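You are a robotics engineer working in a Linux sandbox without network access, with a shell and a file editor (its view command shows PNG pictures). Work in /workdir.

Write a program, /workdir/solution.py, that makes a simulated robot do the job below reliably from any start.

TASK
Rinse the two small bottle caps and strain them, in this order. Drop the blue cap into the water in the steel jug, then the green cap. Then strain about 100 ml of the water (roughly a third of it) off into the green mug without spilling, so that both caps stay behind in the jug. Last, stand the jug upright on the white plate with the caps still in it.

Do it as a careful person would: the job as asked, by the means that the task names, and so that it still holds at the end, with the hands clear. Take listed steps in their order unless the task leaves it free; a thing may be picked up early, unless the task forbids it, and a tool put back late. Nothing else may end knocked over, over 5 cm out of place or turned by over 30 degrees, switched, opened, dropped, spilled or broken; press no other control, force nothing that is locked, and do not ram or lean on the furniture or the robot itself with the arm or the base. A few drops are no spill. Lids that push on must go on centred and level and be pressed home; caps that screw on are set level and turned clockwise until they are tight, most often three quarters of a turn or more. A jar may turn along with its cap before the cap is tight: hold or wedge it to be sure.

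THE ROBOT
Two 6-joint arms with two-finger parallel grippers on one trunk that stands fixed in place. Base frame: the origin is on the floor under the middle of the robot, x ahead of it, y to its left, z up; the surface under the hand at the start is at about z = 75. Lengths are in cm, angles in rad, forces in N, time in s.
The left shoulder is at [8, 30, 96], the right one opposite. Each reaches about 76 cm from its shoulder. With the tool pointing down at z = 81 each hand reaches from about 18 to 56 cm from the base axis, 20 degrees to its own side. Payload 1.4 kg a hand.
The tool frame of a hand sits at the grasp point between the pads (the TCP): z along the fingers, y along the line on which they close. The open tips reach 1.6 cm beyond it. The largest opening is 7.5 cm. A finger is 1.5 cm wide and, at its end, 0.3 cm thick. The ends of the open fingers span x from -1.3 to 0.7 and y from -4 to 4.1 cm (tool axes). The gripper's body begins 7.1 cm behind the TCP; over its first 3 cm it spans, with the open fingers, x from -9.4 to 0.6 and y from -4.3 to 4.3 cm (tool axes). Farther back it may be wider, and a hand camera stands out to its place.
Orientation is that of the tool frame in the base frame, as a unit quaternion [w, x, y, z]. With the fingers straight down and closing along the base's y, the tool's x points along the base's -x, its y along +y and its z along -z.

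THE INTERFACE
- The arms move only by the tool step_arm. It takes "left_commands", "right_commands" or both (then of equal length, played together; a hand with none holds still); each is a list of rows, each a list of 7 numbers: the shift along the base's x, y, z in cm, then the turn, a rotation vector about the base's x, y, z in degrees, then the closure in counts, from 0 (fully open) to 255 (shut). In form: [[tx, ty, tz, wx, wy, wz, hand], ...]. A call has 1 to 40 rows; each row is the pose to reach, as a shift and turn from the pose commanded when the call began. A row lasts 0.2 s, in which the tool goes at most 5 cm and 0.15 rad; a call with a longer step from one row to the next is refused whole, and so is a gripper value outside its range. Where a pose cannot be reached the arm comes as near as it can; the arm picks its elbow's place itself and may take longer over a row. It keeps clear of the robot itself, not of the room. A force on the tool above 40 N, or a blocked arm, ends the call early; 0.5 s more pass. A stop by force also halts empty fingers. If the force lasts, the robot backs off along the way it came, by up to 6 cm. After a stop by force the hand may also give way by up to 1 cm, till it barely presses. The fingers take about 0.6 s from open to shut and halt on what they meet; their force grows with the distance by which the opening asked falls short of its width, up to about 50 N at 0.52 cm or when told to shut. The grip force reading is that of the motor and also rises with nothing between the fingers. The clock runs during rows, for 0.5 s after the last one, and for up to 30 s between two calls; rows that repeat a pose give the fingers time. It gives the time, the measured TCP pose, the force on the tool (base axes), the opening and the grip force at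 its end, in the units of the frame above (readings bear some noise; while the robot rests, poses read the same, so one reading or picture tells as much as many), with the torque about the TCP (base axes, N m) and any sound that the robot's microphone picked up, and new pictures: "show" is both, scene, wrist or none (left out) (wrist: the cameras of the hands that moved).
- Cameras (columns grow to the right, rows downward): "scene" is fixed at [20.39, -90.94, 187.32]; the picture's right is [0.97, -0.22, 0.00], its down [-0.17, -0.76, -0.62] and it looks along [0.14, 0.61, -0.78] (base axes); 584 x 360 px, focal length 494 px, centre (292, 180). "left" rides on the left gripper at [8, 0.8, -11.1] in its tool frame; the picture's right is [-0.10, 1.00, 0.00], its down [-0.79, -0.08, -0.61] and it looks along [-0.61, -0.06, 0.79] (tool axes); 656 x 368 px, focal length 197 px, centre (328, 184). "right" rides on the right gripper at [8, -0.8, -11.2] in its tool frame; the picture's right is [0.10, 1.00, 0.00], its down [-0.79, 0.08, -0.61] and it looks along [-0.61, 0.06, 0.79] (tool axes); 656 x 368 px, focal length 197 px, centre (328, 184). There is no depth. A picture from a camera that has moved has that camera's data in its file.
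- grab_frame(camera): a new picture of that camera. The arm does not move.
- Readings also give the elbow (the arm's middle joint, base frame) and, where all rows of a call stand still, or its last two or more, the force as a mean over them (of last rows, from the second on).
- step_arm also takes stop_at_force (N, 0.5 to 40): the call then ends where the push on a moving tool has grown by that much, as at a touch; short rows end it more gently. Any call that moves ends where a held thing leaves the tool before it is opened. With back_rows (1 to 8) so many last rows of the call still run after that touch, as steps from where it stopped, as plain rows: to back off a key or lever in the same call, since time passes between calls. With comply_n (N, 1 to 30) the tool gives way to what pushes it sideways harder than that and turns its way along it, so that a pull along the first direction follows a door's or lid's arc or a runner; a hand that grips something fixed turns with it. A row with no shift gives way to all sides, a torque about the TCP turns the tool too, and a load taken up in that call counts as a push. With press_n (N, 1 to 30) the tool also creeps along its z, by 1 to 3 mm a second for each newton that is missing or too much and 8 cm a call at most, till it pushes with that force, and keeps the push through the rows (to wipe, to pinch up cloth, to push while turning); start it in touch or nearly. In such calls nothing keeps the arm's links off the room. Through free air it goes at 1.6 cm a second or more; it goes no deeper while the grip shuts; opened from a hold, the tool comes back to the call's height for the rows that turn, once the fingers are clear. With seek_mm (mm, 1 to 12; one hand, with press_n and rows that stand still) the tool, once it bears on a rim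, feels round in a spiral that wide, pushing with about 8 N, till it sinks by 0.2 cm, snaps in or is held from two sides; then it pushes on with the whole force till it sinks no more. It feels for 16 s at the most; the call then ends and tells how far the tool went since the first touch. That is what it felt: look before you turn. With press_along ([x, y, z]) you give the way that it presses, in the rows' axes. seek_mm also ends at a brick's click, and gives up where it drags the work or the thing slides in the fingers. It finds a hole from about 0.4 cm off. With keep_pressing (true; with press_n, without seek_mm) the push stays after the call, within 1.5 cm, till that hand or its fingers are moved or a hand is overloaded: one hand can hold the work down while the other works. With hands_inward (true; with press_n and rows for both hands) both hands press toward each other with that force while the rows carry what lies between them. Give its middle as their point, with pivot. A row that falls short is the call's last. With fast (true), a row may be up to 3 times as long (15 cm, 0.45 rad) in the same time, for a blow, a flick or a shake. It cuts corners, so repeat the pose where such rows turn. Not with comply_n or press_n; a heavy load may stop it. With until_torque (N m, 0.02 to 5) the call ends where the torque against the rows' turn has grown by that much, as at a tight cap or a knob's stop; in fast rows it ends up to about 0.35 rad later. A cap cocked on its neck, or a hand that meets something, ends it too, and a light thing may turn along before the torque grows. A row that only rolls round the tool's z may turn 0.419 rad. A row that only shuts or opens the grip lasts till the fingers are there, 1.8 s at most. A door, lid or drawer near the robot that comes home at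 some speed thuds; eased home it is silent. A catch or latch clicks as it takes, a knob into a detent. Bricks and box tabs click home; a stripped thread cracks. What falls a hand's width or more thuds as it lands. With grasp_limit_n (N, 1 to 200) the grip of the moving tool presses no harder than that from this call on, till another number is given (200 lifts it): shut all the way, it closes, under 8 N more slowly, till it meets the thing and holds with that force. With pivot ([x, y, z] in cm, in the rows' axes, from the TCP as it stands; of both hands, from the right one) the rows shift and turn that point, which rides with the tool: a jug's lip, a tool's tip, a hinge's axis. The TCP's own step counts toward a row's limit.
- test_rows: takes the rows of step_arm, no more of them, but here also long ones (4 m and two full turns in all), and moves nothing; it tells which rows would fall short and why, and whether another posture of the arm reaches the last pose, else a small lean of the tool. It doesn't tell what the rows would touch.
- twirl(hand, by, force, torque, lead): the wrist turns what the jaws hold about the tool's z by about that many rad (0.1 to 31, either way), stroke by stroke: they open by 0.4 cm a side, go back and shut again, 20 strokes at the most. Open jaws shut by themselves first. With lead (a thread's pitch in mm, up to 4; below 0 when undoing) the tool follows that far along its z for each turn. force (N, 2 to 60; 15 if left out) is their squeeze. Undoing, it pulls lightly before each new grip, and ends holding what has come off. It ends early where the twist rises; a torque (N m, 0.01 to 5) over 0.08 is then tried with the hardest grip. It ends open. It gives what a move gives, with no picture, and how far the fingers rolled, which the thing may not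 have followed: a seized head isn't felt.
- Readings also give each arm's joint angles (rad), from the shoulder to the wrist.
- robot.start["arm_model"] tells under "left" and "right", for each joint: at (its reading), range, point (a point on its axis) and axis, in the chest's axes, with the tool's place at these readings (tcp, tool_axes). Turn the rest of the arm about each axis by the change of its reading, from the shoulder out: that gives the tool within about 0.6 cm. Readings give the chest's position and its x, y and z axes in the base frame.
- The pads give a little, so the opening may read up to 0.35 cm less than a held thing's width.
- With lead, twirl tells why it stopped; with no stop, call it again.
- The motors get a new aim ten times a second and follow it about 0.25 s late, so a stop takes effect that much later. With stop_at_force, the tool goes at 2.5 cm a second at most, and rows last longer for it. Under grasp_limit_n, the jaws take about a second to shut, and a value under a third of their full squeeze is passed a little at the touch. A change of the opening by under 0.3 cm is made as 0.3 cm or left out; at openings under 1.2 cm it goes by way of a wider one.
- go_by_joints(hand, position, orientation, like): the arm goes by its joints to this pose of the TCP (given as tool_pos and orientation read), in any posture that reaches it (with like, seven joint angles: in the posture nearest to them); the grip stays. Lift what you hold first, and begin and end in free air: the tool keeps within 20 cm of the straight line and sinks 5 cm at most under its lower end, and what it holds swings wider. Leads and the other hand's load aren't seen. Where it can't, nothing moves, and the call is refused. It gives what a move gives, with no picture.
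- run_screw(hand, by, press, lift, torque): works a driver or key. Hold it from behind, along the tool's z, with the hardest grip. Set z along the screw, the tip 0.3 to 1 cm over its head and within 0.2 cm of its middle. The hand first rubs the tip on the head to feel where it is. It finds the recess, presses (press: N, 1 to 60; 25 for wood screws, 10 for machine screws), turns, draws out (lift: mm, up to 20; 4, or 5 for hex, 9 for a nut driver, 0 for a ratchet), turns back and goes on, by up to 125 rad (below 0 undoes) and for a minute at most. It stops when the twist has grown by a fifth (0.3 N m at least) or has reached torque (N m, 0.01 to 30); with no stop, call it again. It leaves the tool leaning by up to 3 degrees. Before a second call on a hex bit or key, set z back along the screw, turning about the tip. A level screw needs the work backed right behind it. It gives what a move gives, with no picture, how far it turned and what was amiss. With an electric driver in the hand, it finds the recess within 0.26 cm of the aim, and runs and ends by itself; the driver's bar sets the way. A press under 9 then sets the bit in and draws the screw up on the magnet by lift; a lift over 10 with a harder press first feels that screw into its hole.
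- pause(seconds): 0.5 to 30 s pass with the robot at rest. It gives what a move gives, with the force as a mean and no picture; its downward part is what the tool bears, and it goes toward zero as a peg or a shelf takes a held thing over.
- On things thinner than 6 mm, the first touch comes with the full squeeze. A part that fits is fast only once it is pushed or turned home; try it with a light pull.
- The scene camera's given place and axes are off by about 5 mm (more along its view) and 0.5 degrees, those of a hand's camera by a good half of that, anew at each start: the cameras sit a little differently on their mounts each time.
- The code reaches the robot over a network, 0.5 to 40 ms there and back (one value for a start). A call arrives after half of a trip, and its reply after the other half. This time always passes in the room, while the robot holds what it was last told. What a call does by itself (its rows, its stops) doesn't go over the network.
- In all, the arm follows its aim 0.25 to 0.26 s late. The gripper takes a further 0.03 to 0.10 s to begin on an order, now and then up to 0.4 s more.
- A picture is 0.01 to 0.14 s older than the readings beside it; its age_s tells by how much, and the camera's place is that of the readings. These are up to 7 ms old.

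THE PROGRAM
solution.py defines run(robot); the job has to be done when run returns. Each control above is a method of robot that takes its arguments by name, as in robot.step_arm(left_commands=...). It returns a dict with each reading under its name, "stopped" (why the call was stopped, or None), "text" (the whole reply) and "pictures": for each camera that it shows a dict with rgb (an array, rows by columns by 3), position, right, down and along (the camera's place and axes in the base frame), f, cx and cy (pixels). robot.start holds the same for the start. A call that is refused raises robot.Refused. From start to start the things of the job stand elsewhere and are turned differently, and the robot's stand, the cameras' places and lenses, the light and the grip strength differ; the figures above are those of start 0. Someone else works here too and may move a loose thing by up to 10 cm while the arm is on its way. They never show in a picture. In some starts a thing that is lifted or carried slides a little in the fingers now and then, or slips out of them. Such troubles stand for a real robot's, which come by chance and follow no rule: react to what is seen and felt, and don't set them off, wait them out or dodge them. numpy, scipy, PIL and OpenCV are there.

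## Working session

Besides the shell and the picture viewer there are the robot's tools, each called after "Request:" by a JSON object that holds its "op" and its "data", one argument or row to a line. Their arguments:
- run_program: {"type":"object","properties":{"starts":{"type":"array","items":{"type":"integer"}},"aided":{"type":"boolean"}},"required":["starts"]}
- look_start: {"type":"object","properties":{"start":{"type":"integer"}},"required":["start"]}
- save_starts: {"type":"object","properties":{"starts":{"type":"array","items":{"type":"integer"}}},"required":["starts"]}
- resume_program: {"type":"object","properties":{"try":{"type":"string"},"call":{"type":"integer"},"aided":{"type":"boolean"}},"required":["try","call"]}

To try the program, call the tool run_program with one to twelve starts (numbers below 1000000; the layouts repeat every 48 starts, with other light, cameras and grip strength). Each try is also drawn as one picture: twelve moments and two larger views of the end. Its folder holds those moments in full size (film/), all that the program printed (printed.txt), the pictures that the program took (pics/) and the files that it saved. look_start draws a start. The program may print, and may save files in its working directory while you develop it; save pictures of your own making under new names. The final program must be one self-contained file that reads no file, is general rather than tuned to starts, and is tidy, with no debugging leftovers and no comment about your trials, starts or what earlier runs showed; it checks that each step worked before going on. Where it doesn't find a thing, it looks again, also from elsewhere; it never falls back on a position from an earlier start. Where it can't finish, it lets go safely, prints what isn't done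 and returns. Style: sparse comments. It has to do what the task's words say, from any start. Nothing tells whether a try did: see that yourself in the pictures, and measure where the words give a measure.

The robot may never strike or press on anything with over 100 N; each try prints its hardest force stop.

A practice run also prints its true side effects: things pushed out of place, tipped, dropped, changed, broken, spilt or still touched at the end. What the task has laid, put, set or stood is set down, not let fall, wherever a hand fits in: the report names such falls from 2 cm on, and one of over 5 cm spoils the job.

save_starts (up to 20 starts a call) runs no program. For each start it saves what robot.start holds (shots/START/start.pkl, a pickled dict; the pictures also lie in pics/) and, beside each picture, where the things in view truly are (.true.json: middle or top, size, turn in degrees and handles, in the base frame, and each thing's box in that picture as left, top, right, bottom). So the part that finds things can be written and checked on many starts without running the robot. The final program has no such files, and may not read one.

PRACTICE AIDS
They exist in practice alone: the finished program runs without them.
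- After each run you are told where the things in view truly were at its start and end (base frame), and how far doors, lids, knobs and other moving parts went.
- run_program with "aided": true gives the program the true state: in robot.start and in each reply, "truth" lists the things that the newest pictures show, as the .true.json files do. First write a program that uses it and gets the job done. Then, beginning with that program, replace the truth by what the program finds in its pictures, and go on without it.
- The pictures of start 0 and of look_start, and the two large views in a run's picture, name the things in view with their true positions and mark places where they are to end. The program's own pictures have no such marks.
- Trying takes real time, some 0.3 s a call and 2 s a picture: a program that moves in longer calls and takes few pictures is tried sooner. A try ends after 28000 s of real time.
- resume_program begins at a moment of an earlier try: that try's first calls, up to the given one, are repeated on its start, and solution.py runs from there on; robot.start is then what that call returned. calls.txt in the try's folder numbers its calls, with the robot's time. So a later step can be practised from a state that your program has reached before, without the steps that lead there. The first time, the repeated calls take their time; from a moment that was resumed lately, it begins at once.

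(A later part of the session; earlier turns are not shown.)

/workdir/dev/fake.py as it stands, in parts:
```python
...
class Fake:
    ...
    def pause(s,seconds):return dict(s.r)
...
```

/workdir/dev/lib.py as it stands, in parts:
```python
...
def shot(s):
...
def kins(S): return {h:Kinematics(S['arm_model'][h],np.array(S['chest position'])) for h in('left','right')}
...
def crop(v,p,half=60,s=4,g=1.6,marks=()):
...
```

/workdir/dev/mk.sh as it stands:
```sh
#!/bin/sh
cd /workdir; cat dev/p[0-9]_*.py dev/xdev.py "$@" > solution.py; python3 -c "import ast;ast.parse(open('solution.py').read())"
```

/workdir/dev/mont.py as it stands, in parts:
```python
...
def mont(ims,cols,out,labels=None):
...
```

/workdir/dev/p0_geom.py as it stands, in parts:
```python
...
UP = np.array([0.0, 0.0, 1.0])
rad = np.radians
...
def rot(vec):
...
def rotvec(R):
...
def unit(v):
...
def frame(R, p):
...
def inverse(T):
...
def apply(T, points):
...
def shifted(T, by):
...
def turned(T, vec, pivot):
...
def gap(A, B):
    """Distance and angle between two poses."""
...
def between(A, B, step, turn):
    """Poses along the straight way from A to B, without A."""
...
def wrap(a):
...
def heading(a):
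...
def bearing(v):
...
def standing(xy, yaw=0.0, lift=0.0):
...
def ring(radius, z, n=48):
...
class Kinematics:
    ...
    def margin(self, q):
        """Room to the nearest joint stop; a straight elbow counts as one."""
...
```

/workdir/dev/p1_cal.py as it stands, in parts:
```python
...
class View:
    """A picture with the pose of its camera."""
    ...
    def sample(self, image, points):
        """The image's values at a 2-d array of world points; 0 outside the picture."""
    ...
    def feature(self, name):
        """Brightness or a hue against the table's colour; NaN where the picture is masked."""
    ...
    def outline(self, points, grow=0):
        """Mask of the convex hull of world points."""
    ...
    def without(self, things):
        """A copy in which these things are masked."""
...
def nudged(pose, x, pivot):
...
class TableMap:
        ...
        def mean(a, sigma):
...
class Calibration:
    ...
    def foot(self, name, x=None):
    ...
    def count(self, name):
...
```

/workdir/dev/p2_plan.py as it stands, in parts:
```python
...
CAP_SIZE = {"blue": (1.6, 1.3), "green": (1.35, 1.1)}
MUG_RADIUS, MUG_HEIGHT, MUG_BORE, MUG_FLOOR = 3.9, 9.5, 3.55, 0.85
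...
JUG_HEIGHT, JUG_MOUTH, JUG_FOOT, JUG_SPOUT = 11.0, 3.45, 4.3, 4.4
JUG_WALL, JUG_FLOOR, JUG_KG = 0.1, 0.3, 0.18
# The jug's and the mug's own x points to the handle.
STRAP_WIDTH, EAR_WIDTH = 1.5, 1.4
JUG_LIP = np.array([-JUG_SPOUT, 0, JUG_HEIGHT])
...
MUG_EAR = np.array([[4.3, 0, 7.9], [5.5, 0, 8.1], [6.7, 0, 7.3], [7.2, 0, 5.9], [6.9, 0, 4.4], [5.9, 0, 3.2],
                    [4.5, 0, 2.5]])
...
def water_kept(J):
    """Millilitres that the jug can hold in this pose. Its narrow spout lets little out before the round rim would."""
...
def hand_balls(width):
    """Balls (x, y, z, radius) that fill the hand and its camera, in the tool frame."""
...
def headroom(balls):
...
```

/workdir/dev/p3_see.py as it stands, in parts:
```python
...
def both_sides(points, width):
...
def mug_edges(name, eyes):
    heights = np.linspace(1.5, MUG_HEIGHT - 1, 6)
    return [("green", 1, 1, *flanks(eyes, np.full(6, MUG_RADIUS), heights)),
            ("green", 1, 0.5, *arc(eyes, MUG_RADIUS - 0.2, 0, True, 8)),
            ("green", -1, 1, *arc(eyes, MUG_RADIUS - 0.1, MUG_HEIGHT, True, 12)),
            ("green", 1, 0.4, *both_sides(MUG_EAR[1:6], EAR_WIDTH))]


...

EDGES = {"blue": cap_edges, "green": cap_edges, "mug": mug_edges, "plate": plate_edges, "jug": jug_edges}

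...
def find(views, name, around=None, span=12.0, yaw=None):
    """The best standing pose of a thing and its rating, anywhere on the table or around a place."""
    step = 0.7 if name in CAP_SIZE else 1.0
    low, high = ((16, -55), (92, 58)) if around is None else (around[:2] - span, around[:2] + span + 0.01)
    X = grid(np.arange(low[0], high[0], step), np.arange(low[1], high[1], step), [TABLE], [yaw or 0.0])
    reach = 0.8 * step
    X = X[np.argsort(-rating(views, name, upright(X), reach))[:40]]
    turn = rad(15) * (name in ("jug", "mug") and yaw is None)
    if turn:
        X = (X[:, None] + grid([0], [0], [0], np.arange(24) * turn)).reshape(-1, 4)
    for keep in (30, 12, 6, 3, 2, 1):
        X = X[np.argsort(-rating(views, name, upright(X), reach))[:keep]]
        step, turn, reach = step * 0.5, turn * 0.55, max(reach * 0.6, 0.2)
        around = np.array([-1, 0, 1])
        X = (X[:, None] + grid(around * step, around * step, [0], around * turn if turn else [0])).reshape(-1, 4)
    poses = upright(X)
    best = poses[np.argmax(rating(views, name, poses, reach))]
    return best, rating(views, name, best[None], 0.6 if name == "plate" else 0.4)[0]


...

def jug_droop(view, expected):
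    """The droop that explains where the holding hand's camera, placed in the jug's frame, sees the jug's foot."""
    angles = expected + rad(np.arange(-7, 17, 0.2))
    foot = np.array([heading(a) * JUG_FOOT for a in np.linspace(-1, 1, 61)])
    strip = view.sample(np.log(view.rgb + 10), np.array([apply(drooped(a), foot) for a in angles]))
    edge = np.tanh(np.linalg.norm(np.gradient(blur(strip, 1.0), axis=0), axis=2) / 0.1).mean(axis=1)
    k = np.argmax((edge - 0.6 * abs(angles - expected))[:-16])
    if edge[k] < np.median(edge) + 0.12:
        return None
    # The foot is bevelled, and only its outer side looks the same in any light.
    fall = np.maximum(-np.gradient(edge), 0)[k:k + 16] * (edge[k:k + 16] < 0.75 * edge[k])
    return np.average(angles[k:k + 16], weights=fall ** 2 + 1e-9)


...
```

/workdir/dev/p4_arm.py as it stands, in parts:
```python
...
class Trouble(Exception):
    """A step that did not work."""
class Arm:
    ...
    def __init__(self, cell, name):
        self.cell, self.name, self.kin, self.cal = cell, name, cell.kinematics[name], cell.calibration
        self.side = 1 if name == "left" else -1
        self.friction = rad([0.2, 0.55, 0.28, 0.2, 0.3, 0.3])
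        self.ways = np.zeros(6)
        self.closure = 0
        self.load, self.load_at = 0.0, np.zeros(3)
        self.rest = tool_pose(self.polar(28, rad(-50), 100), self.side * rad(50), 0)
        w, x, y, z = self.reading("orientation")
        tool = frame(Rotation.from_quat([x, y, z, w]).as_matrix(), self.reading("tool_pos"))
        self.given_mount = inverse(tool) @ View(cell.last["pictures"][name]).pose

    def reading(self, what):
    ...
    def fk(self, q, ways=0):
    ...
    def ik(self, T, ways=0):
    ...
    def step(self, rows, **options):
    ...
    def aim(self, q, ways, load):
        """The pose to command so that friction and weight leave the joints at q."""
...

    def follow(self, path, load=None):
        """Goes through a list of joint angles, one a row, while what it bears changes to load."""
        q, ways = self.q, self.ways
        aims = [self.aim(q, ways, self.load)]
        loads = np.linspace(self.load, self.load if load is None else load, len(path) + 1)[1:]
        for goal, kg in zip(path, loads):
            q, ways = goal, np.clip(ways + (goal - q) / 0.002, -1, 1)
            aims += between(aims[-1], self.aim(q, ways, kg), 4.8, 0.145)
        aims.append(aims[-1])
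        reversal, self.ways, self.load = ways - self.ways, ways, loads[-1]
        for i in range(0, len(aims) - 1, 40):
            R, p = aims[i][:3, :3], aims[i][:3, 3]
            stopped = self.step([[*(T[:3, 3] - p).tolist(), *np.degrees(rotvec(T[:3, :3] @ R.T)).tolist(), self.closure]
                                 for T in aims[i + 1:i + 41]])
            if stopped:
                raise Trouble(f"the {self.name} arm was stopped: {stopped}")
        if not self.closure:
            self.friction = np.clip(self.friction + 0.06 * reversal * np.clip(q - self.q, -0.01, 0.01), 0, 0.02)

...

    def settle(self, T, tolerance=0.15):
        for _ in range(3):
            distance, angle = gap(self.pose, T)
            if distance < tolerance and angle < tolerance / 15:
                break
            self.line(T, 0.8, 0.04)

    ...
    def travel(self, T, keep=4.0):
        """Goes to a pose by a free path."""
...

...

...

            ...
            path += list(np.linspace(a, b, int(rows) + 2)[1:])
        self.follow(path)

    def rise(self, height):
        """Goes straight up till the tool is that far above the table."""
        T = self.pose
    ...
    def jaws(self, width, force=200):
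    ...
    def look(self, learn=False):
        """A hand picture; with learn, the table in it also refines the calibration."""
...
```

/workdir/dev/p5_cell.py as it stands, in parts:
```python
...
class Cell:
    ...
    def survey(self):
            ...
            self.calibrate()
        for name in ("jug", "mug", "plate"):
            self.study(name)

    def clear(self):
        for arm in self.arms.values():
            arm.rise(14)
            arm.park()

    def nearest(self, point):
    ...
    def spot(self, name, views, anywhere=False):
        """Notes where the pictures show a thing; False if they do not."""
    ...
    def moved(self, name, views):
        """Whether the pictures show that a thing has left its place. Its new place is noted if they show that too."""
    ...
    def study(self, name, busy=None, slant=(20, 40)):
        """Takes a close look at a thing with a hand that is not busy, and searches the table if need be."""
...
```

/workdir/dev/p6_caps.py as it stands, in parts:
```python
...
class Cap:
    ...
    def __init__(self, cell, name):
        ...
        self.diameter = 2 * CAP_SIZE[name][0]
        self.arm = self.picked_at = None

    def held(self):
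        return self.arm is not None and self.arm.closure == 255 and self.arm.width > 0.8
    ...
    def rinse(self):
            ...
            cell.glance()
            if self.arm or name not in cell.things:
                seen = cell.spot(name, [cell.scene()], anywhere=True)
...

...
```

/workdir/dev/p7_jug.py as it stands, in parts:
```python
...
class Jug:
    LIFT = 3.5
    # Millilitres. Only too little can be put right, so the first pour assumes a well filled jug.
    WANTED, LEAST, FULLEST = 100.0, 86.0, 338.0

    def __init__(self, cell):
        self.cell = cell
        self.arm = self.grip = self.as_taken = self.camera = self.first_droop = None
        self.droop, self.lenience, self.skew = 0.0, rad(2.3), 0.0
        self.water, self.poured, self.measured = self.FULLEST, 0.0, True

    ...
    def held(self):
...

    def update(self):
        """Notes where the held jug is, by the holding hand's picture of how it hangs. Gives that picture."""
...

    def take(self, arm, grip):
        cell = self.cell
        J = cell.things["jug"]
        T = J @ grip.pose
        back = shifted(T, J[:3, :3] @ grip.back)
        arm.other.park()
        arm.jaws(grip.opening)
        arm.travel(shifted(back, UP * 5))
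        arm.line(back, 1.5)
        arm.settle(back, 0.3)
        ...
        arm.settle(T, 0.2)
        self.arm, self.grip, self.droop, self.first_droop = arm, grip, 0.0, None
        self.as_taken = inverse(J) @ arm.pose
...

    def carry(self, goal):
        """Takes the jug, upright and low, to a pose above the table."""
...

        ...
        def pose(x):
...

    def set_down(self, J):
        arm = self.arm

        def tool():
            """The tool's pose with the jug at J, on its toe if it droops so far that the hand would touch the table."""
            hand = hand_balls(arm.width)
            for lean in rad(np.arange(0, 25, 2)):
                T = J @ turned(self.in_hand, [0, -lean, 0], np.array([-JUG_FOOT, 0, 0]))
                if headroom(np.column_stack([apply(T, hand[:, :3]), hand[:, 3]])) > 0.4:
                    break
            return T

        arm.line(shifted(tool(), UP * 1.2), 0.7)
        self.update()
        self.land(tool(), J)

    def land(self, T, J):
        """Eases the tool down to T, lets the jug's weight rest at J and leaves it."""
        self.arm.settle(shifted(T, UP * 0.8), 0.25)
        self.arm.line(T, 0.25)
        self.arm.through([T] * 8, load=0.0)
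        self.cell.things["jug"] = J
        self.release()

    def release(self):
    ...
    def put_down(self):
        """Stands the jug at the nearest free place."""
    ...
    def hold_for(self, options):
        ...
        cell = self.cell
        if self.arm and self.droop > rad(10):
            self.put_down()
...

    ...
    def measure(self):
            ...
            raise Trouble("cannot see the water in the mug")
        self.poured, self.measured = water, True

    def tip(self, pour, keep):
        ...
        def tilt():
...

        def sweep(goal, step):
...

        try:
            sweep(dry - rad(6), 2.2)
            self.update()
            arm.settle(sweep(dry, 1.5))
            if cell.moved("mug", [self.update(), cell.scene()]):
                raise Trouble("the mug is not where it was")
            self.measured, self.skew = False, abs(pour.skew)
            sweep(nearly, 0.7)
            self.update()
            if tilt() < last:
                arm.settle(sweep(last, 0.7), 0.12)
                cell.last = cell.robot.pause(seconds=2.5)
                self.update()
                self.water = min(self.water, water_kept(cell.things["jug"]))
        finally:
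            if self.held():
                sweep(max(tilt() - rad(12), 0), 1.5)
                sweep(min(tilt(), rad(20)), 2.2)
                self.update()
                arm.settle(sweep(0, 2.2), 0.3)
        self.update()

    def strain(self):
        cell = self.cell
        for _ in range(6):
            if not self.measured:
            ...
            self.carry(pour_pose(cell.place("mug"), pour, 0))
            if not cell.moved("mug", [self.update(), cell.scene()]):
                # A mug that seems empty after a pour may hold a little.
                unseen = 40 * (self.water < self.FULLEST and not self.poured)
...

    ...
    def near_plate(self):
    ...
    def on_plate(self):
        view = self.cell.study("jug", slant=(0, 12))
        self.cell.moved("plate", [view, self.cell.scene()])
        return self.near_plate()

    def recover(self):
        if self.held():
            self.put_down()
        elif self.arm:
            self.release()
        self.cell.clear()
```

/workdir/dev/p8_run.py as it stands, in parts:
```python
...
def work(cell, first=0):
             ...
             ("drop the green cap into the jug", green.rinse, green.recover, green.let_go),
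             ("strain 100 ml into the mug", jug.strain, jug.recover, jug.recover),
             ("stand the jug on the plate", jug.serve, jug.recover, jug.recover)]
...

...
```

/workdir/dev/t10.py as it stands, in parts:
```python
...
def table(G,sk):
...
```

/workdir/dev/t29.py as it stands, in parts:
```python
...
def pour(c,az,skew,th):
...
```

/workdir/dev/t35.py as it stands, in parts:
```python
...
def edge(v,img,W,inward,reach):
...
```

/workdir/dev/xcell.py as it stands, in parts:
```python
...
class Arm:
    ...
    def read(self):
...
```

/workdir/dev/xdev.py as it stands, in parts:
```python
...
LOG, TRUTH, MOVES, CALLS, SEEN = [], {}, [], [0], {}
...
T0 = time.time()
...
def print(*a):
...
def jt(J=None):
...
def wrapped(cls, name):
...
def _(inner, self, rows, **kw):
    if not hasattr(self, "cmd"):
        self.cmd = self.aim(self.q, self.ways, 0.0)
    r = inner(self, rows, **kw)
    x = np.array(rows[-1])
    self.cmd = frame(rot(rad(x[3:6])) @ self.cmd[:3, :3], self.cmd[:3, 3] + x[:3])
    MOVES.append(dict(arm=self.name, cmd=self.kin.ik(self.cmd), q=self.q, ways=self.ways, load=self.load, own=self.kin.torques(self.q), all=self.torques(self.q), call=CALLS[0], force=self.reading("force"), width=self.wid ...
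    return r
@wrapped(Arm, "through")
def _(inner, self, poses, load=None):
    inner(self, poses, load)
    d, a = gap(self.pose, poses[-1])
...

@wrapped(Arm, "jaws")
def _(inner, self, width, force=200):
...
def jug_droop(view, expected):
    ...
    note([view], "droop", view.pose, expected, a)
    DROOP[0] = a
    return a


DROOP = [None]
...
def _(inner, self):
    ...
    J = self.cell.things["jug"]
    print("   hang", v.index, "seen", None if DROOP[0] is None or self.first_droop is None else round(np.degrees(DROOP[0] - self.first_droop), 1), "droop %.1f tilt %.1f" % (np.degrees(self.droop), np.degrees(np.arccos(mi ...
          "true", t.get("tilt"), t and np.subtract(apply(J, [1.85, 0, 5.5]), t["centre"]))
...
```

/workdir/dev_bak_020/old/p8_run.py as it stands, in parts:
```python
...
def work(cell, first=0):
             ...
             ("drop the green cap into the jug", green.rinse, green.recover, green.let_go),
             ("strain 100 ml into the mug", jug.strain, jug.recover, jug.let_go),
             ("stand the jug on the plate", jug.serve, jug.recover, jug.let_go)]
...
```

```bash
cd /workdir && rm -rf dev_bak_021 && mkdir dev_bak_021 && cp dev/p[0-9]_*.py dev/xdev.py dev_bak_021/ && python3 - <<'E'
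import re
def sub(path, old, new, n=1):
    s=open(path).read()
    assert s.count(old)==n, (path, old, s.count(old))
    open(path,'w').write(s.replace(old,new))
p='dev/p4_arm.py'
sub(p,'''        self.load, self.load_at = 0.0, np.zeros(3)
''','''        self.load, self.load_at = 0.0, np.zeros(3)
        self.command = self.kin.fk(self.q)
''')
s=open(p).read()
a=s.index('    def follow(self');b=s.index('    def settle(self')
s=s[:a]+'''    def send(self, aims):
        """Commands the steps from the first of these poses to the others, one a row."""
        aims = aims + aims[-1:]
        ends = np.linspace(0, len(aims) - 1, (len(aims) - 2) // 40 + 2).round().astype(int)
        for first, last in zip(ends, ends[1:]):
            R, p = aims[first][:3, :3], aims[first][:3, 3]
            rows = [np.r_[T[:3, 3] - p, np.degrees(rotvec(T[:3, :3] @ R.T))] for T in aims[first + 1:last + 1]]
            stopped = self.step([row.tolist() + [self.closure] for row in rows])
            if stopped:
                self.command = self.kin.fk(self.q)
                raise Trouble(f"the {self.name} arm was stopped: {stopped}")
            self.command = nudged(self.command, np.r_[rows[-1][:3], rad(rows[-1][3:])], self.command[:3, 3])

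    def follow(self, path, loads=None):
        """Goes through a list of joint angles, bearing these loads (kg) at them."""
        q, ways, here = self.q, self.ways, self.kin.fk(self.q)
        if loads is None:
            # A tiny move that a load leaves far behind its command would count as a blocked arm.
            if self.load and gap(self.command, here)[0] > 5.6 and gap(self.kin.fk(path[-1]), here)[0] < 1.5:
                return
            loads = [self.load] * len(path)
        aims = [self.aim(q, ways, self.load)]
        for goal, load in zip(path, loads):
            q, ways = goal, np.clip(ways + (goal - q) / 0.002, -1, 1)
            aims += between(aims[-1], self.aim(q, ways, load), 4.8, 0.145)
        reversal, self.ways, self.load = ways - self.ways, ways, loads[-1]
        self.send(aims)
        if not self.closure:
            self.friction = np.clip(self.friction + 0.06 * reversal * np.clip(q - self.q, -0.01, 0.01), 0, 0.02)

    def through(self, poses, loads=None):
        path, index = [self.q], []
        for i, T in enumerate(poses):
            q = self.ik(T, self.ways)
            if q is None or self.kin.margin(q) < -0.01:
                raise Trouble(f"the {self.name} arm cannot reach that far")
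            rows = int(abs(q - path[-1]).max() / 0.15) + 1
            path += list(np.linspace(path[-1], q, rows + 1)[1:])
            index += [i] * rows
        self.follow(path[1:], None if loads is None else loads[index])

    def line(self, T, step=2.5, turn=0.1):
        self.through(between(self.pose, T, step, turn))

    def relax(self):
        """Takes back the command's lead, till the hand neither bears nor presses anything."""
        self.load = 0.0
        for _ in range(4):
            before = self.pose
            self.send([self.command] + between(self.command, self.aim(self.q, self.ways, 0.0), 0.5, 0.02))
            if gap(self.pose, before)[0] < 0.5:
                break

'''+s[b:]
open(p,'w').write(s)
sub(p,'''        self.follow(path)

    def rise''','''        self.follow(path)
        self.command = self.aim(self.q, self.ways, self.load)

    def rise''')

p='dev/p3_see.py'
sub(p,'''    """The droop that explains where the holding hand's camera, placed in the jug's frame, sees the jug's foot."""''',
'''    """The droop that explains where the holding hand's camera, placed in the jug's frame, sees the foot; or NaN."""''')
sub(p,'''    if edge[k] < np.median(edge) + 0.12:
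        return None''','''    if edge[k] < np.median(edge) + 0.12:
        return np.nan''')
sub(p,'''EDGES = {"blue": cap_edges, "green": cap_edges, "mug": mug_edges, "plate": plate_edges, "jug": jug_edges}''',
'''EDGES = {"jug": jug_edges, "mug": mug_edges, "plate": plate_edges, "blue": cap_edges, "green": cap_edges}''')

p='dev/p5_cell.py'
sub(p,'''        for name in ("jug", "mug", "plate"):
            self.study(name)
''','''        for name in ("jug", "mug", "plate"):
            self.study(name)
        self.clear()
        scene = self.scene()
        for name in CAP_SIZE:
            self.things.pop(name, None)
            self.spot(name, [scene])
''')

p='dev/p6_caps.py'
sub(p,'''        self.arm = self.picked_at = None
''','''        self.arm = self.picked_at = None
        self.doubtful = False
''')
sub(p,'''            if self.arm or name not in cell.things:''','''            if self.doubtful or name not in cell.things:''')
sub(p,'''    def recover(self):
        if self.arm:''','''    def recover(self):
        self.doubtful = True
        if self.arm:''')

p='dev/p7_jug.py'
sub(p,'''    LIFT = 3.5
''','''    LIFT, REGRIPS = 3.5, 4
''')
sub(p,'''        self.arm = self.grip = self.as_taken = self.camera = self.first_droop = None
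        self.droop, self.lenience, self.skew = 0.0, rad(2.3), 0.0
''','''        self.arm = self.grip = self.as_taken = self.camera = None
        self.droop = self.zero = self.skew = 0.0
        self.firm, self.regrips = True, 0
''')
s=open(p).read()
a=s.index('    def update(self)');b=s.index('    def take(self')
s=s[:a]+'''    def sighted(self, view):
        """The droop that the holding hand's picture shows, or NaN."""
        view = copy.copy(view)
        view.pose = self.camera
        return jug_droop(view, self.zero + self.droop) - self.zero

    def update(self):
        """Notes where the held jug is, by the holding hand's picture of how it hangs. Gives that picture."""
        if not self.held():
            raise Trouble("the jug is not in the fingers")
        view = self.arm.look()
        if self.grip.on_handle:
            slide = self.sighted(view) - self.droop
            if rad(1.2) < abs(slide) < rad(7):
                self.droop += slide
            self.firm = abs(slide) < rad(7) and self.droop < rad(10)
        self.cell.things["jug"] = self.arm.pose @ inverse(self.in_hand)
        return view

    def check(self):
        """Like update, but insists on a firm grip."""
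        view = self.update()
        if not self.firm and self.regrips < self.REGRIPS:
            self.regrips += 1
            raise Trouble("the jug has slid in the fingers")
        return view

'''+s[b:]
a=s.index('        self.arm, self.grip, self.droop, self.first_droop = arm');b=s.index('    def carry(self')
s=s[:a]+'''        self.arm, self.grip, self.droop, self.zero, self.firm = arm, grip, 0.0, 0.0, True
        self.as_taken = inverse(J) @ arm.pose
        self.camera = self.as_taken @ arm.mount
        try:
            if gap(arm.pose, T)[0] > 0.8:
                raise Trouble("something is in the way of the hand")
            arm.jaws(0)
            if not self.held():
                raise Trouble("missed the jug")
            arm.load_at = apply(inverse(grip.pose), [0, 0, 4])
            heights = np.r_[np.linspace(0.1, 0.8, 8), np.linspace(1.1, self.LIFT, 5)]
            weight = JUG_KG + 0.3 - self.poured / 1000
            arm.through([shifted(T, UP * z) for z in heights], weight * np.minimum(heights / 0.8, 1))
        except Trouble:
            self.release()
            raise
        arm.settle(shifted(T, UP * self.LIFT), 0.3)
        if grip.on_handle:
            first = self.sighted(arm.look())
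            self.zero = np.nan_to_num(first)
            if not first < rad(2.3 + self.regrips) and self.regrips < self.REGRIPS:
                self.regrips += 1
                self.land(shifted(T, UP * 5 * self.zero), J)
                raise Trouble("the jug slid as it was lifted")

'''+s[b:]
a=s.index('    def set_down(self');b=s.index('        arm.jaws(grip.opening)\n        T = arm.pose')
s=s[:a]+'''    def set_down(self, J):
        """Stands the jug at J, toe first if it droops so far that the hand would touch the table."""
        hand = hand_balls(self.arm.width)
        for lean in rad(np.arange(0, 25, 2)):
            T = J @ turned(self.in_hand, [0, -lean, 0], np.array([-JUG_FOOT, 0, 0]))
            if headroom(np.column_stack([apply(T, hand[:, :3]), hand[:, 3]])) > 0.4:
                break
        self.land(T, J)

    def land(self, T, J):
        """Eases the tool down to T, lets the jug's weight rest at J and leaves it."""
        arm = self.arm
        down = between(arm.pose, T, 0.3, 0.02)
        self.cell.things["jug"] = J
        try:
            arm.through(down + [T] * 10, arm.load * np.r_[np.ones(len(down)), np.linspace(1, 0, 10)])
        finally:
            self.release()

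    def release(self):
        arm, grip = self.arm, self.grip
        arm.relax()
        self.arm = None
'''+s[b:]
open(p,'w').write(s)
sub(p,'''        if self.arm and self.droop > rad(10):''','''        if self.arm and not self.firm:''')
sub(p,'''        self.poured, self.measured = water, True
''','''        self.poured, self.measured, self.water = water, True, min(self.water, self.FULLEST - water)
''')
s=open(p).read()
a=s.index('        try:\n            sweep(dry - rad(6)');b=s.index('    def strain(self')
s=s[:a]+'''        try:
            sweep(dry - rad(6), 2.2)
            self.check()
            arm.settle(sweep(dry, 1.5))
            if cell.moved("mug", [self.check(), cell.scene()]):
                raise Trouble("the mug is not where it was")
            self.measured, self.skew = False, abs(pour.skew)
            sweep(nearly, 0.7)
            self.check()
            if tilt() < last:
                arm.settle(sweep(last, 0.7), 0.12)
            cell.last = cell.robot.pause(seconds=2.5)
            self.check()
            deepest, kept = arm.pose, water_kept(cell.things["jug"])
        finally:
            if self.held():
                sweep(max(tilt() - rad(12), 0), 1.5)
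                sweep(min(tilt(), rad(20)), 2.2)
                self.update()
                arm.settle(sweep(0, 2.2), 0.3)
        self.update()
        self.water = min(self.water, max(kept, water_kept(deepest @ inverse(self.in_hand))))

'''+s[b:]
open(p,'w').write(s)
sub(p,'''            if not cell.moved("mug", [self.update(), cell.scene()]):
                # A mug''','''            if not cell.moved("mug", [self.check(), cell.scene()]):
                # A mug''')
sub(p,'''        view = self.cell.study("jug", slant=(0, 12))
        self.cell.moved("plate", [view, self.cell.scene()])
        return self.near_plate()
''','''        cell = self.cell
        cell.clear()
        views = [cell.scene()]
        if not cell.spot("jug", views):
            views.append(cell.study("jug", slant=(0, 12)))
        cell.moved("plate", views)
        return self.near_plate()
''')
sub(p,'''    def recover(self):
        if self.held():
            self.put_down()
        elif self.arm:
            self.release()
        self.cell.clear()
''','''    def recover(self):
        if self.held():
            self.put_down()
        self.let_go()

    def let_go(self):
        if self.arm:
            self.release()
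        self.cell.clear()
''')
p='dev/p8_run.py'
sub(p,'jug.recover, jug.recover','jug.recover, jug.let_go',2)

p='dev/xdev.py'
sub(p,'''def _(inner, self, poses, load=None):
    inner(self, poses, load)''','''def _(inner, self, poses, loads=None):
    inner(self, poses, loads)''')
sub(p,'''None if DROOP[0] is None or self.first_droop is None else round(np.degrees(DROOP[0] - self.first_droop), 1), "droop''','''None if DROOP[0] is None else round(np.degrees(DROOP[0] - self.zero), 1), "droop''')
sub(p,'''    DROOP[0] = a
    return a''','''    DROOP[0] = a
    if not expected or np.isnan(a):
        print("   foot", getattr(view, "index", -1), "%.1f" % np.degrees(a))
    return a''')
sub(p,'''@wrapped(Arm, "jaws")''','''@wrapped(Arm, "relax")
def _(inner, self):
    before, lead = self.pose, self.command[:3, 3] - self.aim(self.q, self.ways, 0.0)[:3, 3]
    inner(self)
    print("   relax", self.name, "lead", lead, "went", self.pose[:3, 3] - before[:3, 3], self.reading("force"), jt())


@wrapped(Arm, "jaws")''')
sub(p,'''    if not hasattr(self, "cmd"):
        self.cmd = self.aim(self.q, self.ways, 0.0)
    r = inner(self, rows, **kw)
    x = np.array(rows[-1])
    self.cmd = frame(rot(rad(x[3:6])) @ self.cmd[:3, :3], self.cmd[:3, 3] + x[:3])
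    MOVES.append(dict(arm=self.name, cmd=self.kin.ik(self.cmd),''','''    r = inner(self, rows, **kw)
    x = np.array(rows[-1])
    cmd = nudged(self.command, np.r_[x[:3], rad(x[3:6])], self.command[:3, 3])
    MOVES.append(dict(arm=self.name, cmd=self.kin.ik(cmd),''')
E
grep -n "load=" dev/p*.py; sed -n 95,135p dev/p7_jug.py | head -5; cat dev/t68.py | head -30
```

```text
dev/p0_geom.py:172:    def torques(self, q, load=0.0, load_at=(0, 0, 0)):
            starts = [(0.0, self.arm, self.grip)]
            plans = [(use(self.arm, self.in_hand), self.arm, self.grip, None)] * self.grip.on_handle
        else:
            starts = [(grip.cost + self.grip_cost(arm, grip, J, obstacles[arm]), arm, grip)
                      for arm in obstacles for grip in HANDLE_GRIPS + RIM_GRIPS]
import sys;sys.path.insert(0,'dev')
from lib import *
ims=[];lab=[]
for run,st,i in eval(sys.argv[1]):
    e=load(run,st)[i];v=view(e);n=[n for n in e['notes'] if n[0]=='mug'][0];T=n[1]
    eye=apply(inverse(T),v.eye)[None]
    marks=[(apply(T,np.reshape(E[3],(-1,3))),(255,0,0)) for E in mug_edges('mug',eye)]
    ims.append(crop(v,apply(T,[0,0,6]),90,2.5,1.3,marks));lab.append('%d:%d %.2f'%(st,i,n[2]))
    g=np.nan_to_num(v.feature('green'),nan=.3);v.rgb=np.dstack([g*255]*3).astype(np.float32)
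    ims.append(crop(v,apply(T,[0,0,6]),90,2.5,1,marks));lab.append('')
mont(ims,4,'dev/v.png',lab)
```

```bash
cd /workdir && python3 - <<'E'
p='dev/p7_jug.py'
s=open(p).read()
old='''                arm.settle(sweep(last, 0.7), 0.12)
            cell.last = cell.robot.pause(seconds=2.5)
            self.check()
            deepest, kept = arm.pose, water_kept(cell.things["jug"])
'''
new='''                arm.settle(sweep(last, 0.7), 0.12)
                cell.last = cell.robot.pause(seconds=2.5)
                self.check()
                deepest, kept = arm.pose, water_kept(cell.things["jug"])
'''
assert old in s
s=s.replace(old,new)
old='''        try:
            sweep(dry - rad(6), 2.2)'''
s=s.replace(old,'''        deepest, kept = arm.pose, self.water
'''+old)
open(p,'w').write(s)
E
cat > dev/t74.py <<'E'
import sys;sys.path.insert(0,'dev')
from lib import *
from multiprocessing import Pool
def tp(t): return standing(np.array(t['centre'])-heading(rad(t['yaw']))*1.85,rad(t['yaw']))
def cases():
    out=[]
    for s in range(36):
        S,T=shot(s);v=View(S['pictures']['scene']);K=kins(S)
        out.append(('shot',s,0,v.without({'jug':tp(T['jug'])}),tp(T['mug'])))
    for d in sorted(glob.glob('runs/02[01]_*')):
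        run,st=int(d[5:8]),int(d.split('start')[1]);L=load(run,st);sc=0
        for i,e in enumerate(L):
            if any(n[0]=='mug' for n in e['notes']) and 'mug' in e['truth']:
                if e['tag']=='scene':
                    sc+=1
                    if sc>1: continue
                v=view(e)
                if 'jug' in e['things']: v=v.without({'jug':e['things']['jug']})
                out.append((e['tag'],'%d:%d'%(run,st),i,v,tp(e['truth']['mug'])))
    return out
C=cases()
def one(k):
    tag,s,i,v,T=C[k];P,sc=find([v],'mug',T[:3,3]+[1.3,-0.8,0])
    rel=np.degrees(wrap(bearing(T[:3,0])-bearing(v.eye-T[:3,3])))
    return tag,s,i,sc,gap(P,T)[0],np.degrees(wrap(bearing(P[:3,0])-bearing(T[:3,0]))),rel,np.degrees(np.arccos(unit(v.eye-T[:3,3]-UP*6)[2]))
if __name__=='__main__':
    with Pool(8) as p: R=p.map(one,range(len(C)))
    for r in R:
        if abs(r[5])>15 or r[4]>1.5 or r[3]<0.25: print('%s %s %d score %.2f dist %.1f yaw err %.0f ear rel %.0f slant %.0f'%r)
    for tag in (('shot','scene'),('left','right')):
        X=np.array([r[3:6] for r in R if r[0] in tag]);print(tag,len(X),'score',np.percentile(X[:,0],[0,10,50]),'dist',np.percentile(X[:,1],[50,90,100]),'yaw',np.percentile(abs(X[:,2]),[50,80,90,100]))
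E
nproc; time python3 dev/t74.py
```

```text
2
shot 1 0 score 0.49 dist 1.5 yaw err -3 ear rel 44 slant 52
shot 7 0 score 0.55 dist 2.1 yaw err -2 ear rel -86 slant 49
shot 13 0 score 0.38 dist 0.9 yaw err -121 ear rel -5 slant 25
shot 21 0 score 0.54 dist 3.2 yaw err -145 ear rel 169 slant 49
shot 22 0 score 0.48 dist 1.6 yaw err -1 ear rel 47 slant 55
shot 28 0 score 0.51 dist 1.8 yaw err 2 ear rel -41 slant 61
shot 30 0 score 0.56 dist 1.3 yaw err 145 ear rel -167 slant 55
shot 31 0 score 0.61 dist 0.9 yaw err 174 ear rel -152 slant 42
shot 32 0 score 0.61 dist 0.4 yaw err -42 ear rel 20 slant 51
right 20:11 56 score 0.29 dist 0.7 yaw err -21 ear rel -123 slant 84
right 20:11 59 score 0.24 dist 0.8 yaw err 3 ear rel -117 slant 56
right 20:11 72 score 0.20 dist 0.9 yaw err 102 ear rel -115 slant 50
right 20:2 19 score 0.37 dist 1.7 yaw err 3 ear rel 11 slant 25
right 20:2 56 score 0.26 dist 2.6 yaw err -66 ear rel 90 slant 84
right 20:2 59 score 0.28 dist 3.6 yaw err 51 ear rel 85 slant 52
left 20:2 65 score 0.30 dist 1.8 yaw err 3 ear rel 135 slant 23
right 20:2 71 score 0.56 dist 1.7 yaw err -1 ear rel 73 slant 35
right 20:2 72 score 0.53 dist 1.7 yaw err -0 ear rel 74 slant 31
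right 20:2 73 score 0.42 dist 1.9 yaw err 1 ear rel 6 slant 29
right 20:2 83 score 0.26 dist 2.1 yaw err 7 ear rel 89 slant 85
left 20:2 92 score 0.27 dist 1.7 yaw err 1 ear rel 135 slant 23
right 20:2 98 score 0.58 dist 1.7 yaw err -0 ear rel 74 slant 35
right 20:2 99 score 0.54 dist 1.7 yaw err -0 ear rel 74 slant 31
right 20:2 100 score 0.45 dist 1.7 yaw err 1 ear rel 5 slant 28
right 20:2 110 score 0.36 dist 2.9 yaw err 56 ear rel 90 slant 90
left 20:2 119 score 0.55 dist 1.7 yaw err 1 ear rel 91 slant 33
left 20:2 120 score 0.48 dist 1.6 yaw err -1 ear rel 31 slant 32
right 20:2 135 score 0.25 dist 6.0 yaw err -65 ear rel 90 slant 84
right 20:2 138 score 0.25 dist 1.9 yaw err -5 ear rel 80 slant 40
left 20:2 144 score 0.32 dist 1.8 yaw err 3 ear rel 135 slant 23
right 20:2 150 score 0.56 dist 1.8 yaw err -1 ear rel 73 slant 35
right 20:2 151 score 0.55 dist 1.8 yaw err -1 ear rel 73 slant 31
right 20:2 152 score 0.42 dist 1.9 yaw err 1 ear rel 6 slant 28
right 20:20 47 score 0.33 dist 1.2 yaw err -118 ear rel -100 slant 83
right 20:20 50 score 0.35 dist 1.0 yaw err -118 ear rel -109 slant 55
right 20:20 73 score 0.35 dist 1.8 yaw err 123 ear rel -103 slant 90
right 20:20 76 score 0.25 dist 1.2 yaw err -118 ear rel -109 slant 53
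right 20:20 87 score 0.22 dist 0.9 yaw err -5 ear rel -131 slant 26
right 20:20 88 score 0.22 dist 1.0 yaw err -3 ear rel -130 slant 25
right 20:20 99 score 0.30 dist 1.4 yaw err -118 ear rel -100 slant 86
right 20:20 102 score 0.35 dist 1.0 yaw err 110 ear rel -111 slant 48
right 20:20 113 score 0.22 dist 1.0 yaw err -4 ear rel -130 slant 28
right 20:20 114 score 0.20 dist 0.9 yaw err -5 ear rel -130 slant 24
right 20:20 125 score 0.35 dist 1.4 yaw err 123 ear rel -103 slant 89
right 20:20 128 score 0.22 dist 1.0 yaw err 125 ear rel -112 slant 46
right 20:9 62 score 0.00 dist 12.1 yaw err -39 ear rel 61 slant 84
right 20:9 65 score 0.02 dist 9.0 yaw err -133 ear rel 61 slant 51
left 20:9 72 score 0.39 dist 1.0 yaw err -62 ear rel -176 slant 33
right 20:9 77 score 0.00 dist 17.4 yaw err -68 ear rel 38 slant 84
right 20:9 80 score 0.00 dist 18.1 yaw err 28 ear rel 43 slant 42
left 20:9 87 score 0.39 dist 1.0 yaw err -166 ear rel -177 slant 33
scene 21:0 0 score 0.53 dist 0.3 yaw err 40 ear rel -42 slant 27
right 21:13 55 score 0.25 dist 15.7 yaw err -72 ear rel 91 slant 89
right 21:13 58 score 0.27 dist 5.2 yaw err 46 ear rel 88 slant 57
right 21:13 70 score 0.20 dist 0.2 yaw err -40 ear rel 98 slant 89
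right 21:13 73 score 0.23 dist 4.2 yaw err 36 ear rel 93 slant 50
left 21:13 79 score 0.46 dist 0.6 yaw err -180 ear rel 139 slant 35
right 21:20 45 score 0.33 dist 2.1 yaw err -115 ear rel -102 slant 88
right 21:20 48 score 0.33 dist 0.9 yaw err 122 ear rel -108 slant 58
right 21:20 71 score 0.31 dist 0.2 yaw err 174 ear rel 165 slant 89
right 21:20 74 score 0.27 dist 0.7 yaw err 171 ear rel 171 slant 52
right 21:20 86 score 0.58 dist 1.1 yaw err 105 ear rel 154 slant 40
right 21:20 87 score 0.55 dist 1.0 yaw err 118 ear rel 159 slant 37
right 21:3 56 score 0.23 dist 13.6 yaw err -90 ear rel 108 slant 88
right 21:3 59 score 0.27 dist 8.6 yaw err -90 ear rel 104 slant 56
right 21:3 81 score 0.27 dist 6.3 yaw err -64 ear rel 115 slant 84
right 21:3 84 score 0.19 dist 1.4 yaw err 20 ear rel 108 slant 45
scene 21:30 0 score 0.57 dist 1.3 yaw err 145 ear rel -167 slant 55
right 21:30 56 score 0.07 dist 0.7 yaw err 3 ear rel 60 slant 88
right 21:30 62 score 0.08 dist 0.9 yaw err -73 ear rel 50 slant 88
right 21:30 65 score 0.09 dist 2.1 yaw err 170 ear rel 53 slant 57
right 21:30 79 score 0.38 dist 0.7 yaw err -67 ear rel 69 slant 20
right 21:30 89 score 0.32 dist 1.0 yaw err -143 ear rel 164 slant 83
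right 21:30 92 score 0.25 dist 0.5 yaw err -22 ear rel 155 slant 47
right 21:30 103 score 0.52 dist 0.5 yaw err 140 ear rel 172 slant 36
right 21:30 104 score 0.44 dist 0.5 yaw err 151 ear rel 172 slant 33
scene 21:31 0 score 0.62 dist 0.9 yaw err 148 ear rel -152 slant 42
right 21:31 19 score 0.60 dist 1.1 yaw err -147 ear rel 143 slant 41
scene 21:7 0 score 0.56 dist 2.1 yaw err -2 ear rel -86 slant 49
right 21:7 19 score 0.44 dist 0.3 yaw err 89 ear rel -168 slant 25
right 21:7 57 score 0.00 dist 18.1 yaw err -3 ear rel -172 slant 89
right 21:7 60 score 0.00 dist 18.1 yaw err -3 ear rel -172 slant 56
right 21:7 71 score 0.67 dist 0.2 yaw err 150 ear rel -132 slant 39
right 21:7 83 score 0.00 dist 18.1 yaw err -3 ear rel 113 slant 84
right 21:7 86 score 0.00 dist 18.1 yaw err -3 ear rel 115 slant 44
left 21:8 54 score 0.00 dist 5.1 yaw err 3 ear rel 106 slant 88
left 21:8 57 score 0.12 dist 9.4 yaw err 95 ear rel 104 slant 55
right 21:8 64 score 0.24 dist 6.3 yaw err 107 ear rel 47 slant 22
left 21:8 69 score 0.19 dist 13.6 yaw err 34 ear rel 103 slant 88
left 21:8 72 score 0.15 dist 2.4 yaw err 31 ear rel 100 slant 47
right 21:8 79 score 0.25 dist 6.2 yaw err 103 ear rel 46 slant 22
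('shot', 'scene') 48 score [0.28 0.46 0.55] dist [0.88 1.55 3.16] yaw [  1.77   4.21 128.11 174.3 ]
('left', 'right') 126 score [0.   0.14 0.35] dist [ 1.01  7.47 18.07] yaw [  3.29 101.96 123.07 179.62]
real	0m4.705s
user	0m6.392s
sys	0m1.554s
```

```bash
cd /workdir && cat > dev/t75.py <<'E'
import sys;sys.path.insert(0,'dev')
from lib import *
def tp(t): return standing(np.array(t['centre'])-heading(rad(t['yaw']))*1.85,rad(t['yaw']))
ims=[];lab=[]
for run,st,i in eval(sys.argv[1]):
    e=load(run,st)[i];v=view(e);T0=tp(e['truth']['mug'])
    if 'jug' in e['things']: v=v.without({'jug':e['things']['jug']})
    T,s=find([v],'mug',T0[:3,3],3,bearing(T0[:3,0]))
    eye=apply(inverse(T),v.eye)[None]
    marks=[(apply(T,np.reshape(E[3],(-1,3))),(255,0,0)) for E in mug_edges('mug',eye)]
    h=int(9.5*v.f/np.linalg.norm(v.eye-T[:3,3]-UP*6))+10
    ims.append(cv2.resize(crop(v,apply(T,[0,0,6]),h,360/2/h,1.3,marks),(360,360)));lab.append('%d:%d %.2f'%(st,i,s))
    g=np.nan_to_num(v.feature('green'),nan=.3);v.rgb=np.dstack([g*255]*3).astype(np.float32)
    ims.append(cv2.resize(crop(v,apply(T,[0,0,6]),h,360/2/h,1,marks),(360,360)));lab.append('')
mont(ims,4,'dev/v.png',lab)
E
python3 dev/t75.py "[(21,31,19),(21,7,19),(21,7,71),(21,13,79),(21,20,86),(21,30,103),(21,31,0),(21,0,0)]"
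```

```text
(no output)
```

View /workdir/dev/v.png

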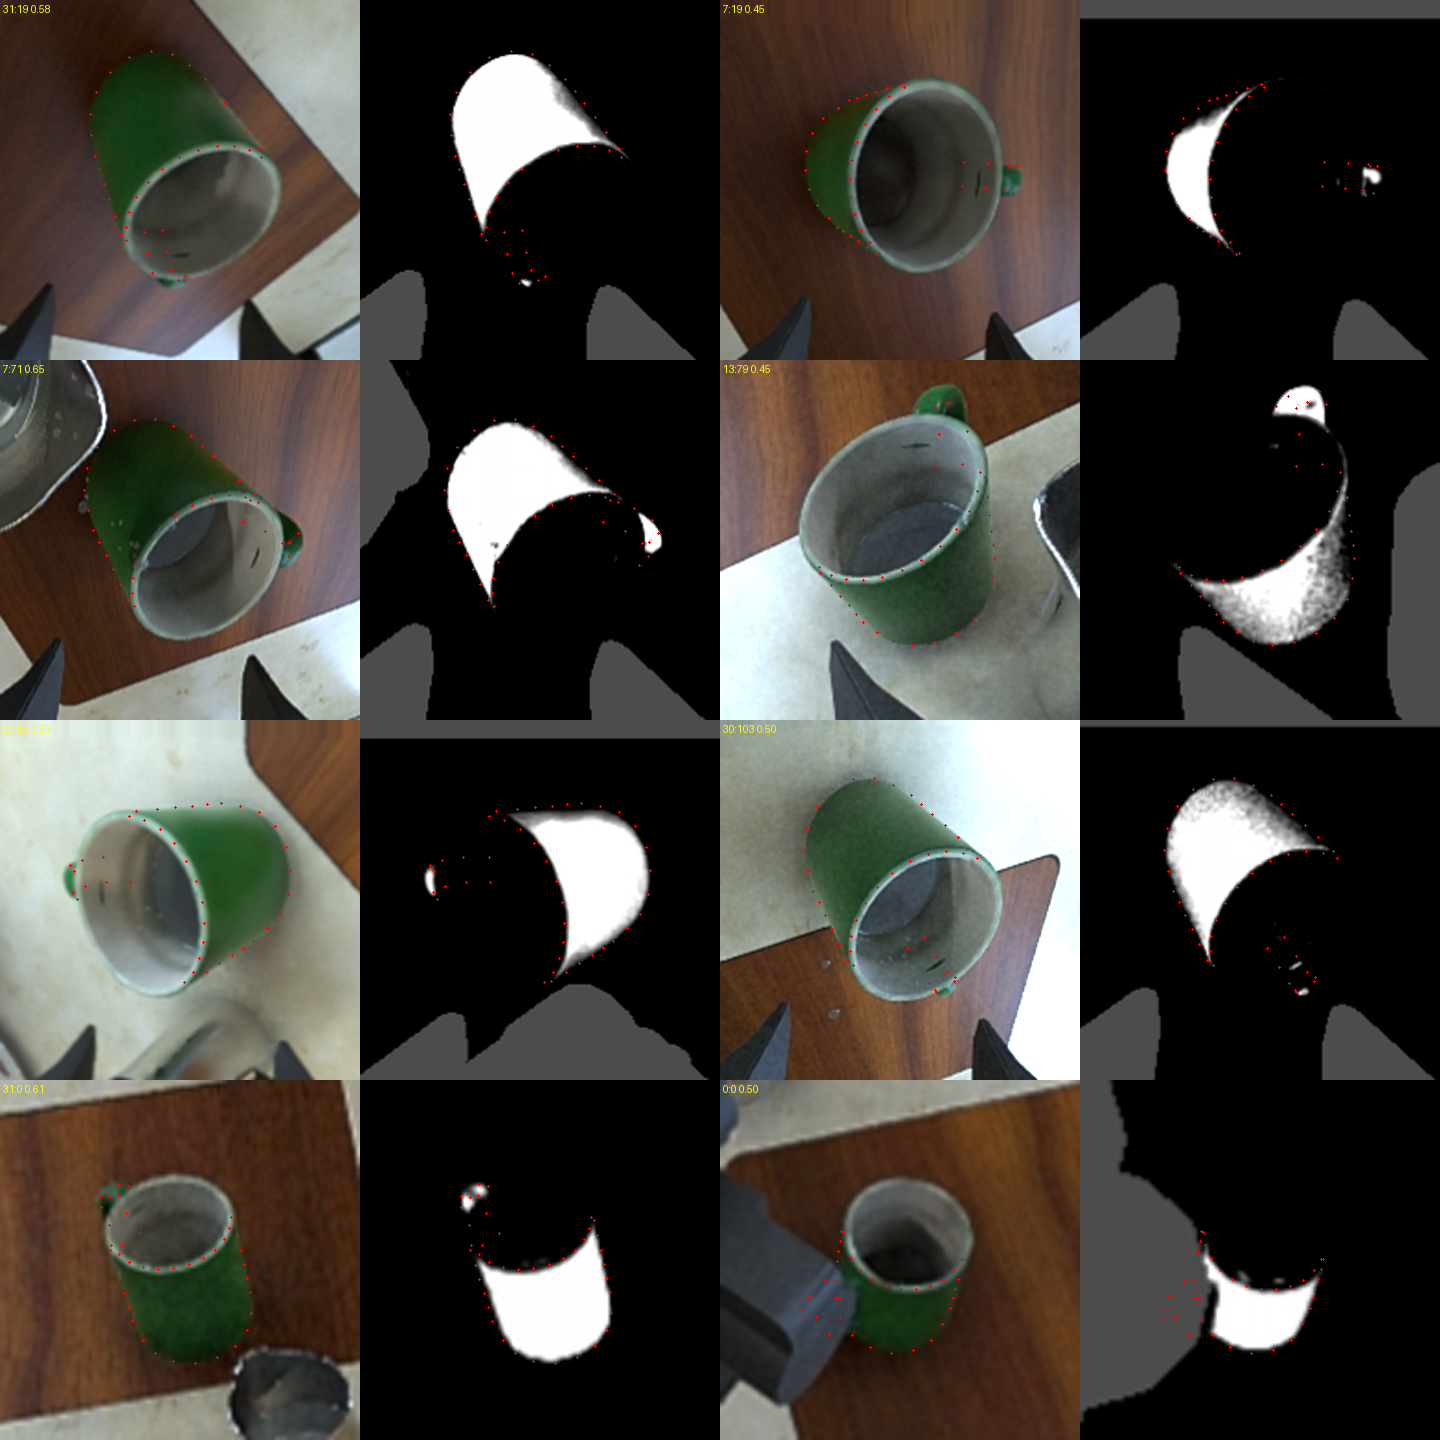

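```bash
cd /workdir && python3 - <<'E'
def sub(path, old, new, n=1):
    s=open(path).read()
    assert s.count(old)==n, (path, old, s.count(old))
    open(path,'w').write(s.replace(old,new))
p='dev/p3_see.py'
sub(p,'''MUG_HEIGHT, True, 12)),
            ("green", 1, 0.4, *both_sides(MUG_EAR[1:6], EAR_WIDTH))]''','''MUG_HEIGHT, True, 12))]''')
sub(p,'''(name in ("jug", "mug") and yaw is None)''','''(name == "jug" and yaw is None)''')
sub(p,'''def jug_droop(view''','''EAR_HEADINGS = rad(np.arange(0, 360, 5))


def ear_votes(view, T):
    """For each heading, how green the picture is where the mug's handle would show beside its body."""
    body = np.vstack([ring(MUG_RADIUS + 0.4, 0), ring(MUG_RADIUS + 0.2, MUG_HEIGHT)])
    shown = np.float32(view.free > view.outline(apply(T, body)))
    ear = np.linspace(MUG_EAR[:-1], MUG_EAR[1:], 3, endpoint=False).reshape(-1, 3)
    ears = np.array([apply(standing(T[:3, 3], yaw), ear) for yaw in EAR_HEADINGS])
    return view.sample(np.nan_to_num(view.feature("green") - 0.25) * shown, ears).mean(axis=1)


def jug_droop(view''')
p='dev/p2_plan.py'
sub(p,'STRAP_WIDTH, EAR_WIDTH = 1.5, 1.4','STRAP_WIDTH = 1.5')
s=open('dev/t74.py').read()
s=s.replace('''    rel=np''','''    w=ear_votes(v,P);P=standing(P[:3,3],EAR_HEADINGS[np.argmax(w)])
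    rel=np''').replace("if abs(r[5])>15 or r[4]>1.5 or r[3]<0.25:","if r[7]<62 and (abs(r[5])>15 or r[3]<0.25):").replace("T[:3,3]-UP*6)[2]))","T[:3,3]-UP*6)[2])),w.max()").replace("slant %.0f'%r","slant %.0f votes %.3f'%r").replace("if r[0] in tag]","if r[0] in tag and r[7]<62]").replace('Pool(8)','Pool(2)')
open('dev/t74.py','w').write(s)
E
python3 dev/t74.py
```

```text
shot 4 0 score 0.70 dist 1.0 yaw err -30 ear rel 9 slant 41 votes 0.000
shot 13 0 score 0.40 dist 0.9 yaw err -127 ear rel -5 slant 25 votes -0.061
shot 21 0 score 0.60 dist 3.2 yaw err 159 ear rel 169 slant 49 votes 0.000
shot 30 0 score 0.57 dist 1.2 yaw err 135 ear rel -167 slant 55 votes 0.000
shot 32 0 score 0.65 dist 0.4 yaw err -52 ear rel 20 slant 51 votes 0.000
right 20:11 59 score 0.21 dist 0.9 yaw err 5 ear rel -117 slant 56 votes 0.336
right 20:11 72 score 0.20 dist 0.9 yaw err 10 ear rel -115 slant 50 votes 0.094
right 20:2 59 score 0.19 dist 1.5 yaw err 3 ear rel 85 slant 52 votes 0.669
right 20:2 86 score 0.23 dist 1.3 yaw err 3 ear rel 83 slant 46 votes 0.750
left 20:2 92 score 0.23 dist 1.7 yaw err -2 ear rel 135 slant 23 votes 0.520
right 20:2 113 score 0.25 dist 2.4 yaw err 133 ear rel 83 slant 46 votes 0.000
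right 20:2 138 score 0.22 dist 2.1 yaw err 133 ear rel 80 slant 40 votes 0.000
right 20:20 50 score 0.36 dist 1.0 yaw err -32 ear rel -109 slant 55 votes 0.000
right 20:20 76 score 0.23 dist 1.1 yaw err -32 ear rel -109 slant 53 votes 0.000
right 20:20 87 score 0.18 dist 0.9 yaw err -2 ear rel -131 slant 26 votes 0.373
right 20:20 88 score 0.19 dist 1.0 yaw err -2 ear rel -130 slant 25 votes 0.391
right 20:20 102 score 0.35 dist 1.0 yaw err -32 ear rel -111 slant 48 votes 0.000
right 20:20 113 score 0.17 dist 0.9 yaw err -2 ear rel -130 slant 28 votes 0.353
right 20:20 114 score 0.18 dist 0.9 yaw err -7 ear rel -130 slant 24 votes 0.364
right 20:20 128 score 0.24 dist 0.9 yaw err -32 ear rel -112 slant 46 votes 0.000
right 20:9 65 score 0.00 dist 9.8 yaw err 61 ear rel 61 slant 51 votes 0.000
right 20:9 80 score 0.00 dist 18.1 yaw err -169 ear rel 43 slant 42 votes -0.055
scene 21:0 0 score 0.58 dist 0.3 yaw err -46 ear rel -42 slant 27 votes 0.000
right 21:13 58 score 0.19 dist 6.1 yaw err 38 ear rel 88 slant 57 votes 0.048
right 21:13 73 score 0.20 dist 4.0 yaw err 33 ear rel 93 slant 50 votes 0.074
right 21:20 48 score 0.34 dist 1.0 yaw err -32 ear rel -108 slant 58 votes 0.000
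right 21:20 74 score 0.25 dist 0.9 yaw err -32 ear rel 171 slant 52 votes 0.000
right 21:3 59 score 0.18 dist 4.0 yaw err 120 ear rel 104 slant 56 votes 0.000
right 21:3 84 score 0.15 dist 1.4 yaw err 20 ear rel 108 slant 45 votes 0.124
scene 21:30 0 score 0.61 dist 1.3 yaw err 135 ear rel -167 slant 55 votes 0.000
right 21:30 65 score 0.07 dist 1.0 yaw err 70 ear rel 53 slant 57 votes 0.000
right 21:30 92 score 0.27 dist 0.5 yaw err 70 ear rel 155 slant 47 votes 0.000
right 21:7 60 score 0.00 dist 18.1 yaw err 105 ear rel -172 slant 56 votes 0.000
right 21:7 86 score 0.00 dist 18.1 yaw err 35 ear rel 115 slant 44 votes 0.000
left 21:8 57 score 0.11 dist 9.4 yaw err 122 ear rel 104 slant 55 votes 0.001
right 21:8 64 score 0.21 dist 0.6 yaw err 2 ear rel 47 slant 22 votes 0.714
left 21:8 72 score 0.14 dist 2.4 yaw err 162 ear rel 100 slant 47 votes 0.000
right 21:8 79 score 0.21 dist 0.5 yaw err 2 ear rel 46 slant 22 votes 0.691
('shot', 'scene') 48 score [0.27 0.43 0.56] dist [0.89 1.57 3.22] yaw [  2.    5.   47.8 159. ]
('left', 'right') 101 score [0.   0.18 0.39] dist [ 0.96  2.08 18.07] yaw [  3.  10.  38. 169.]
```

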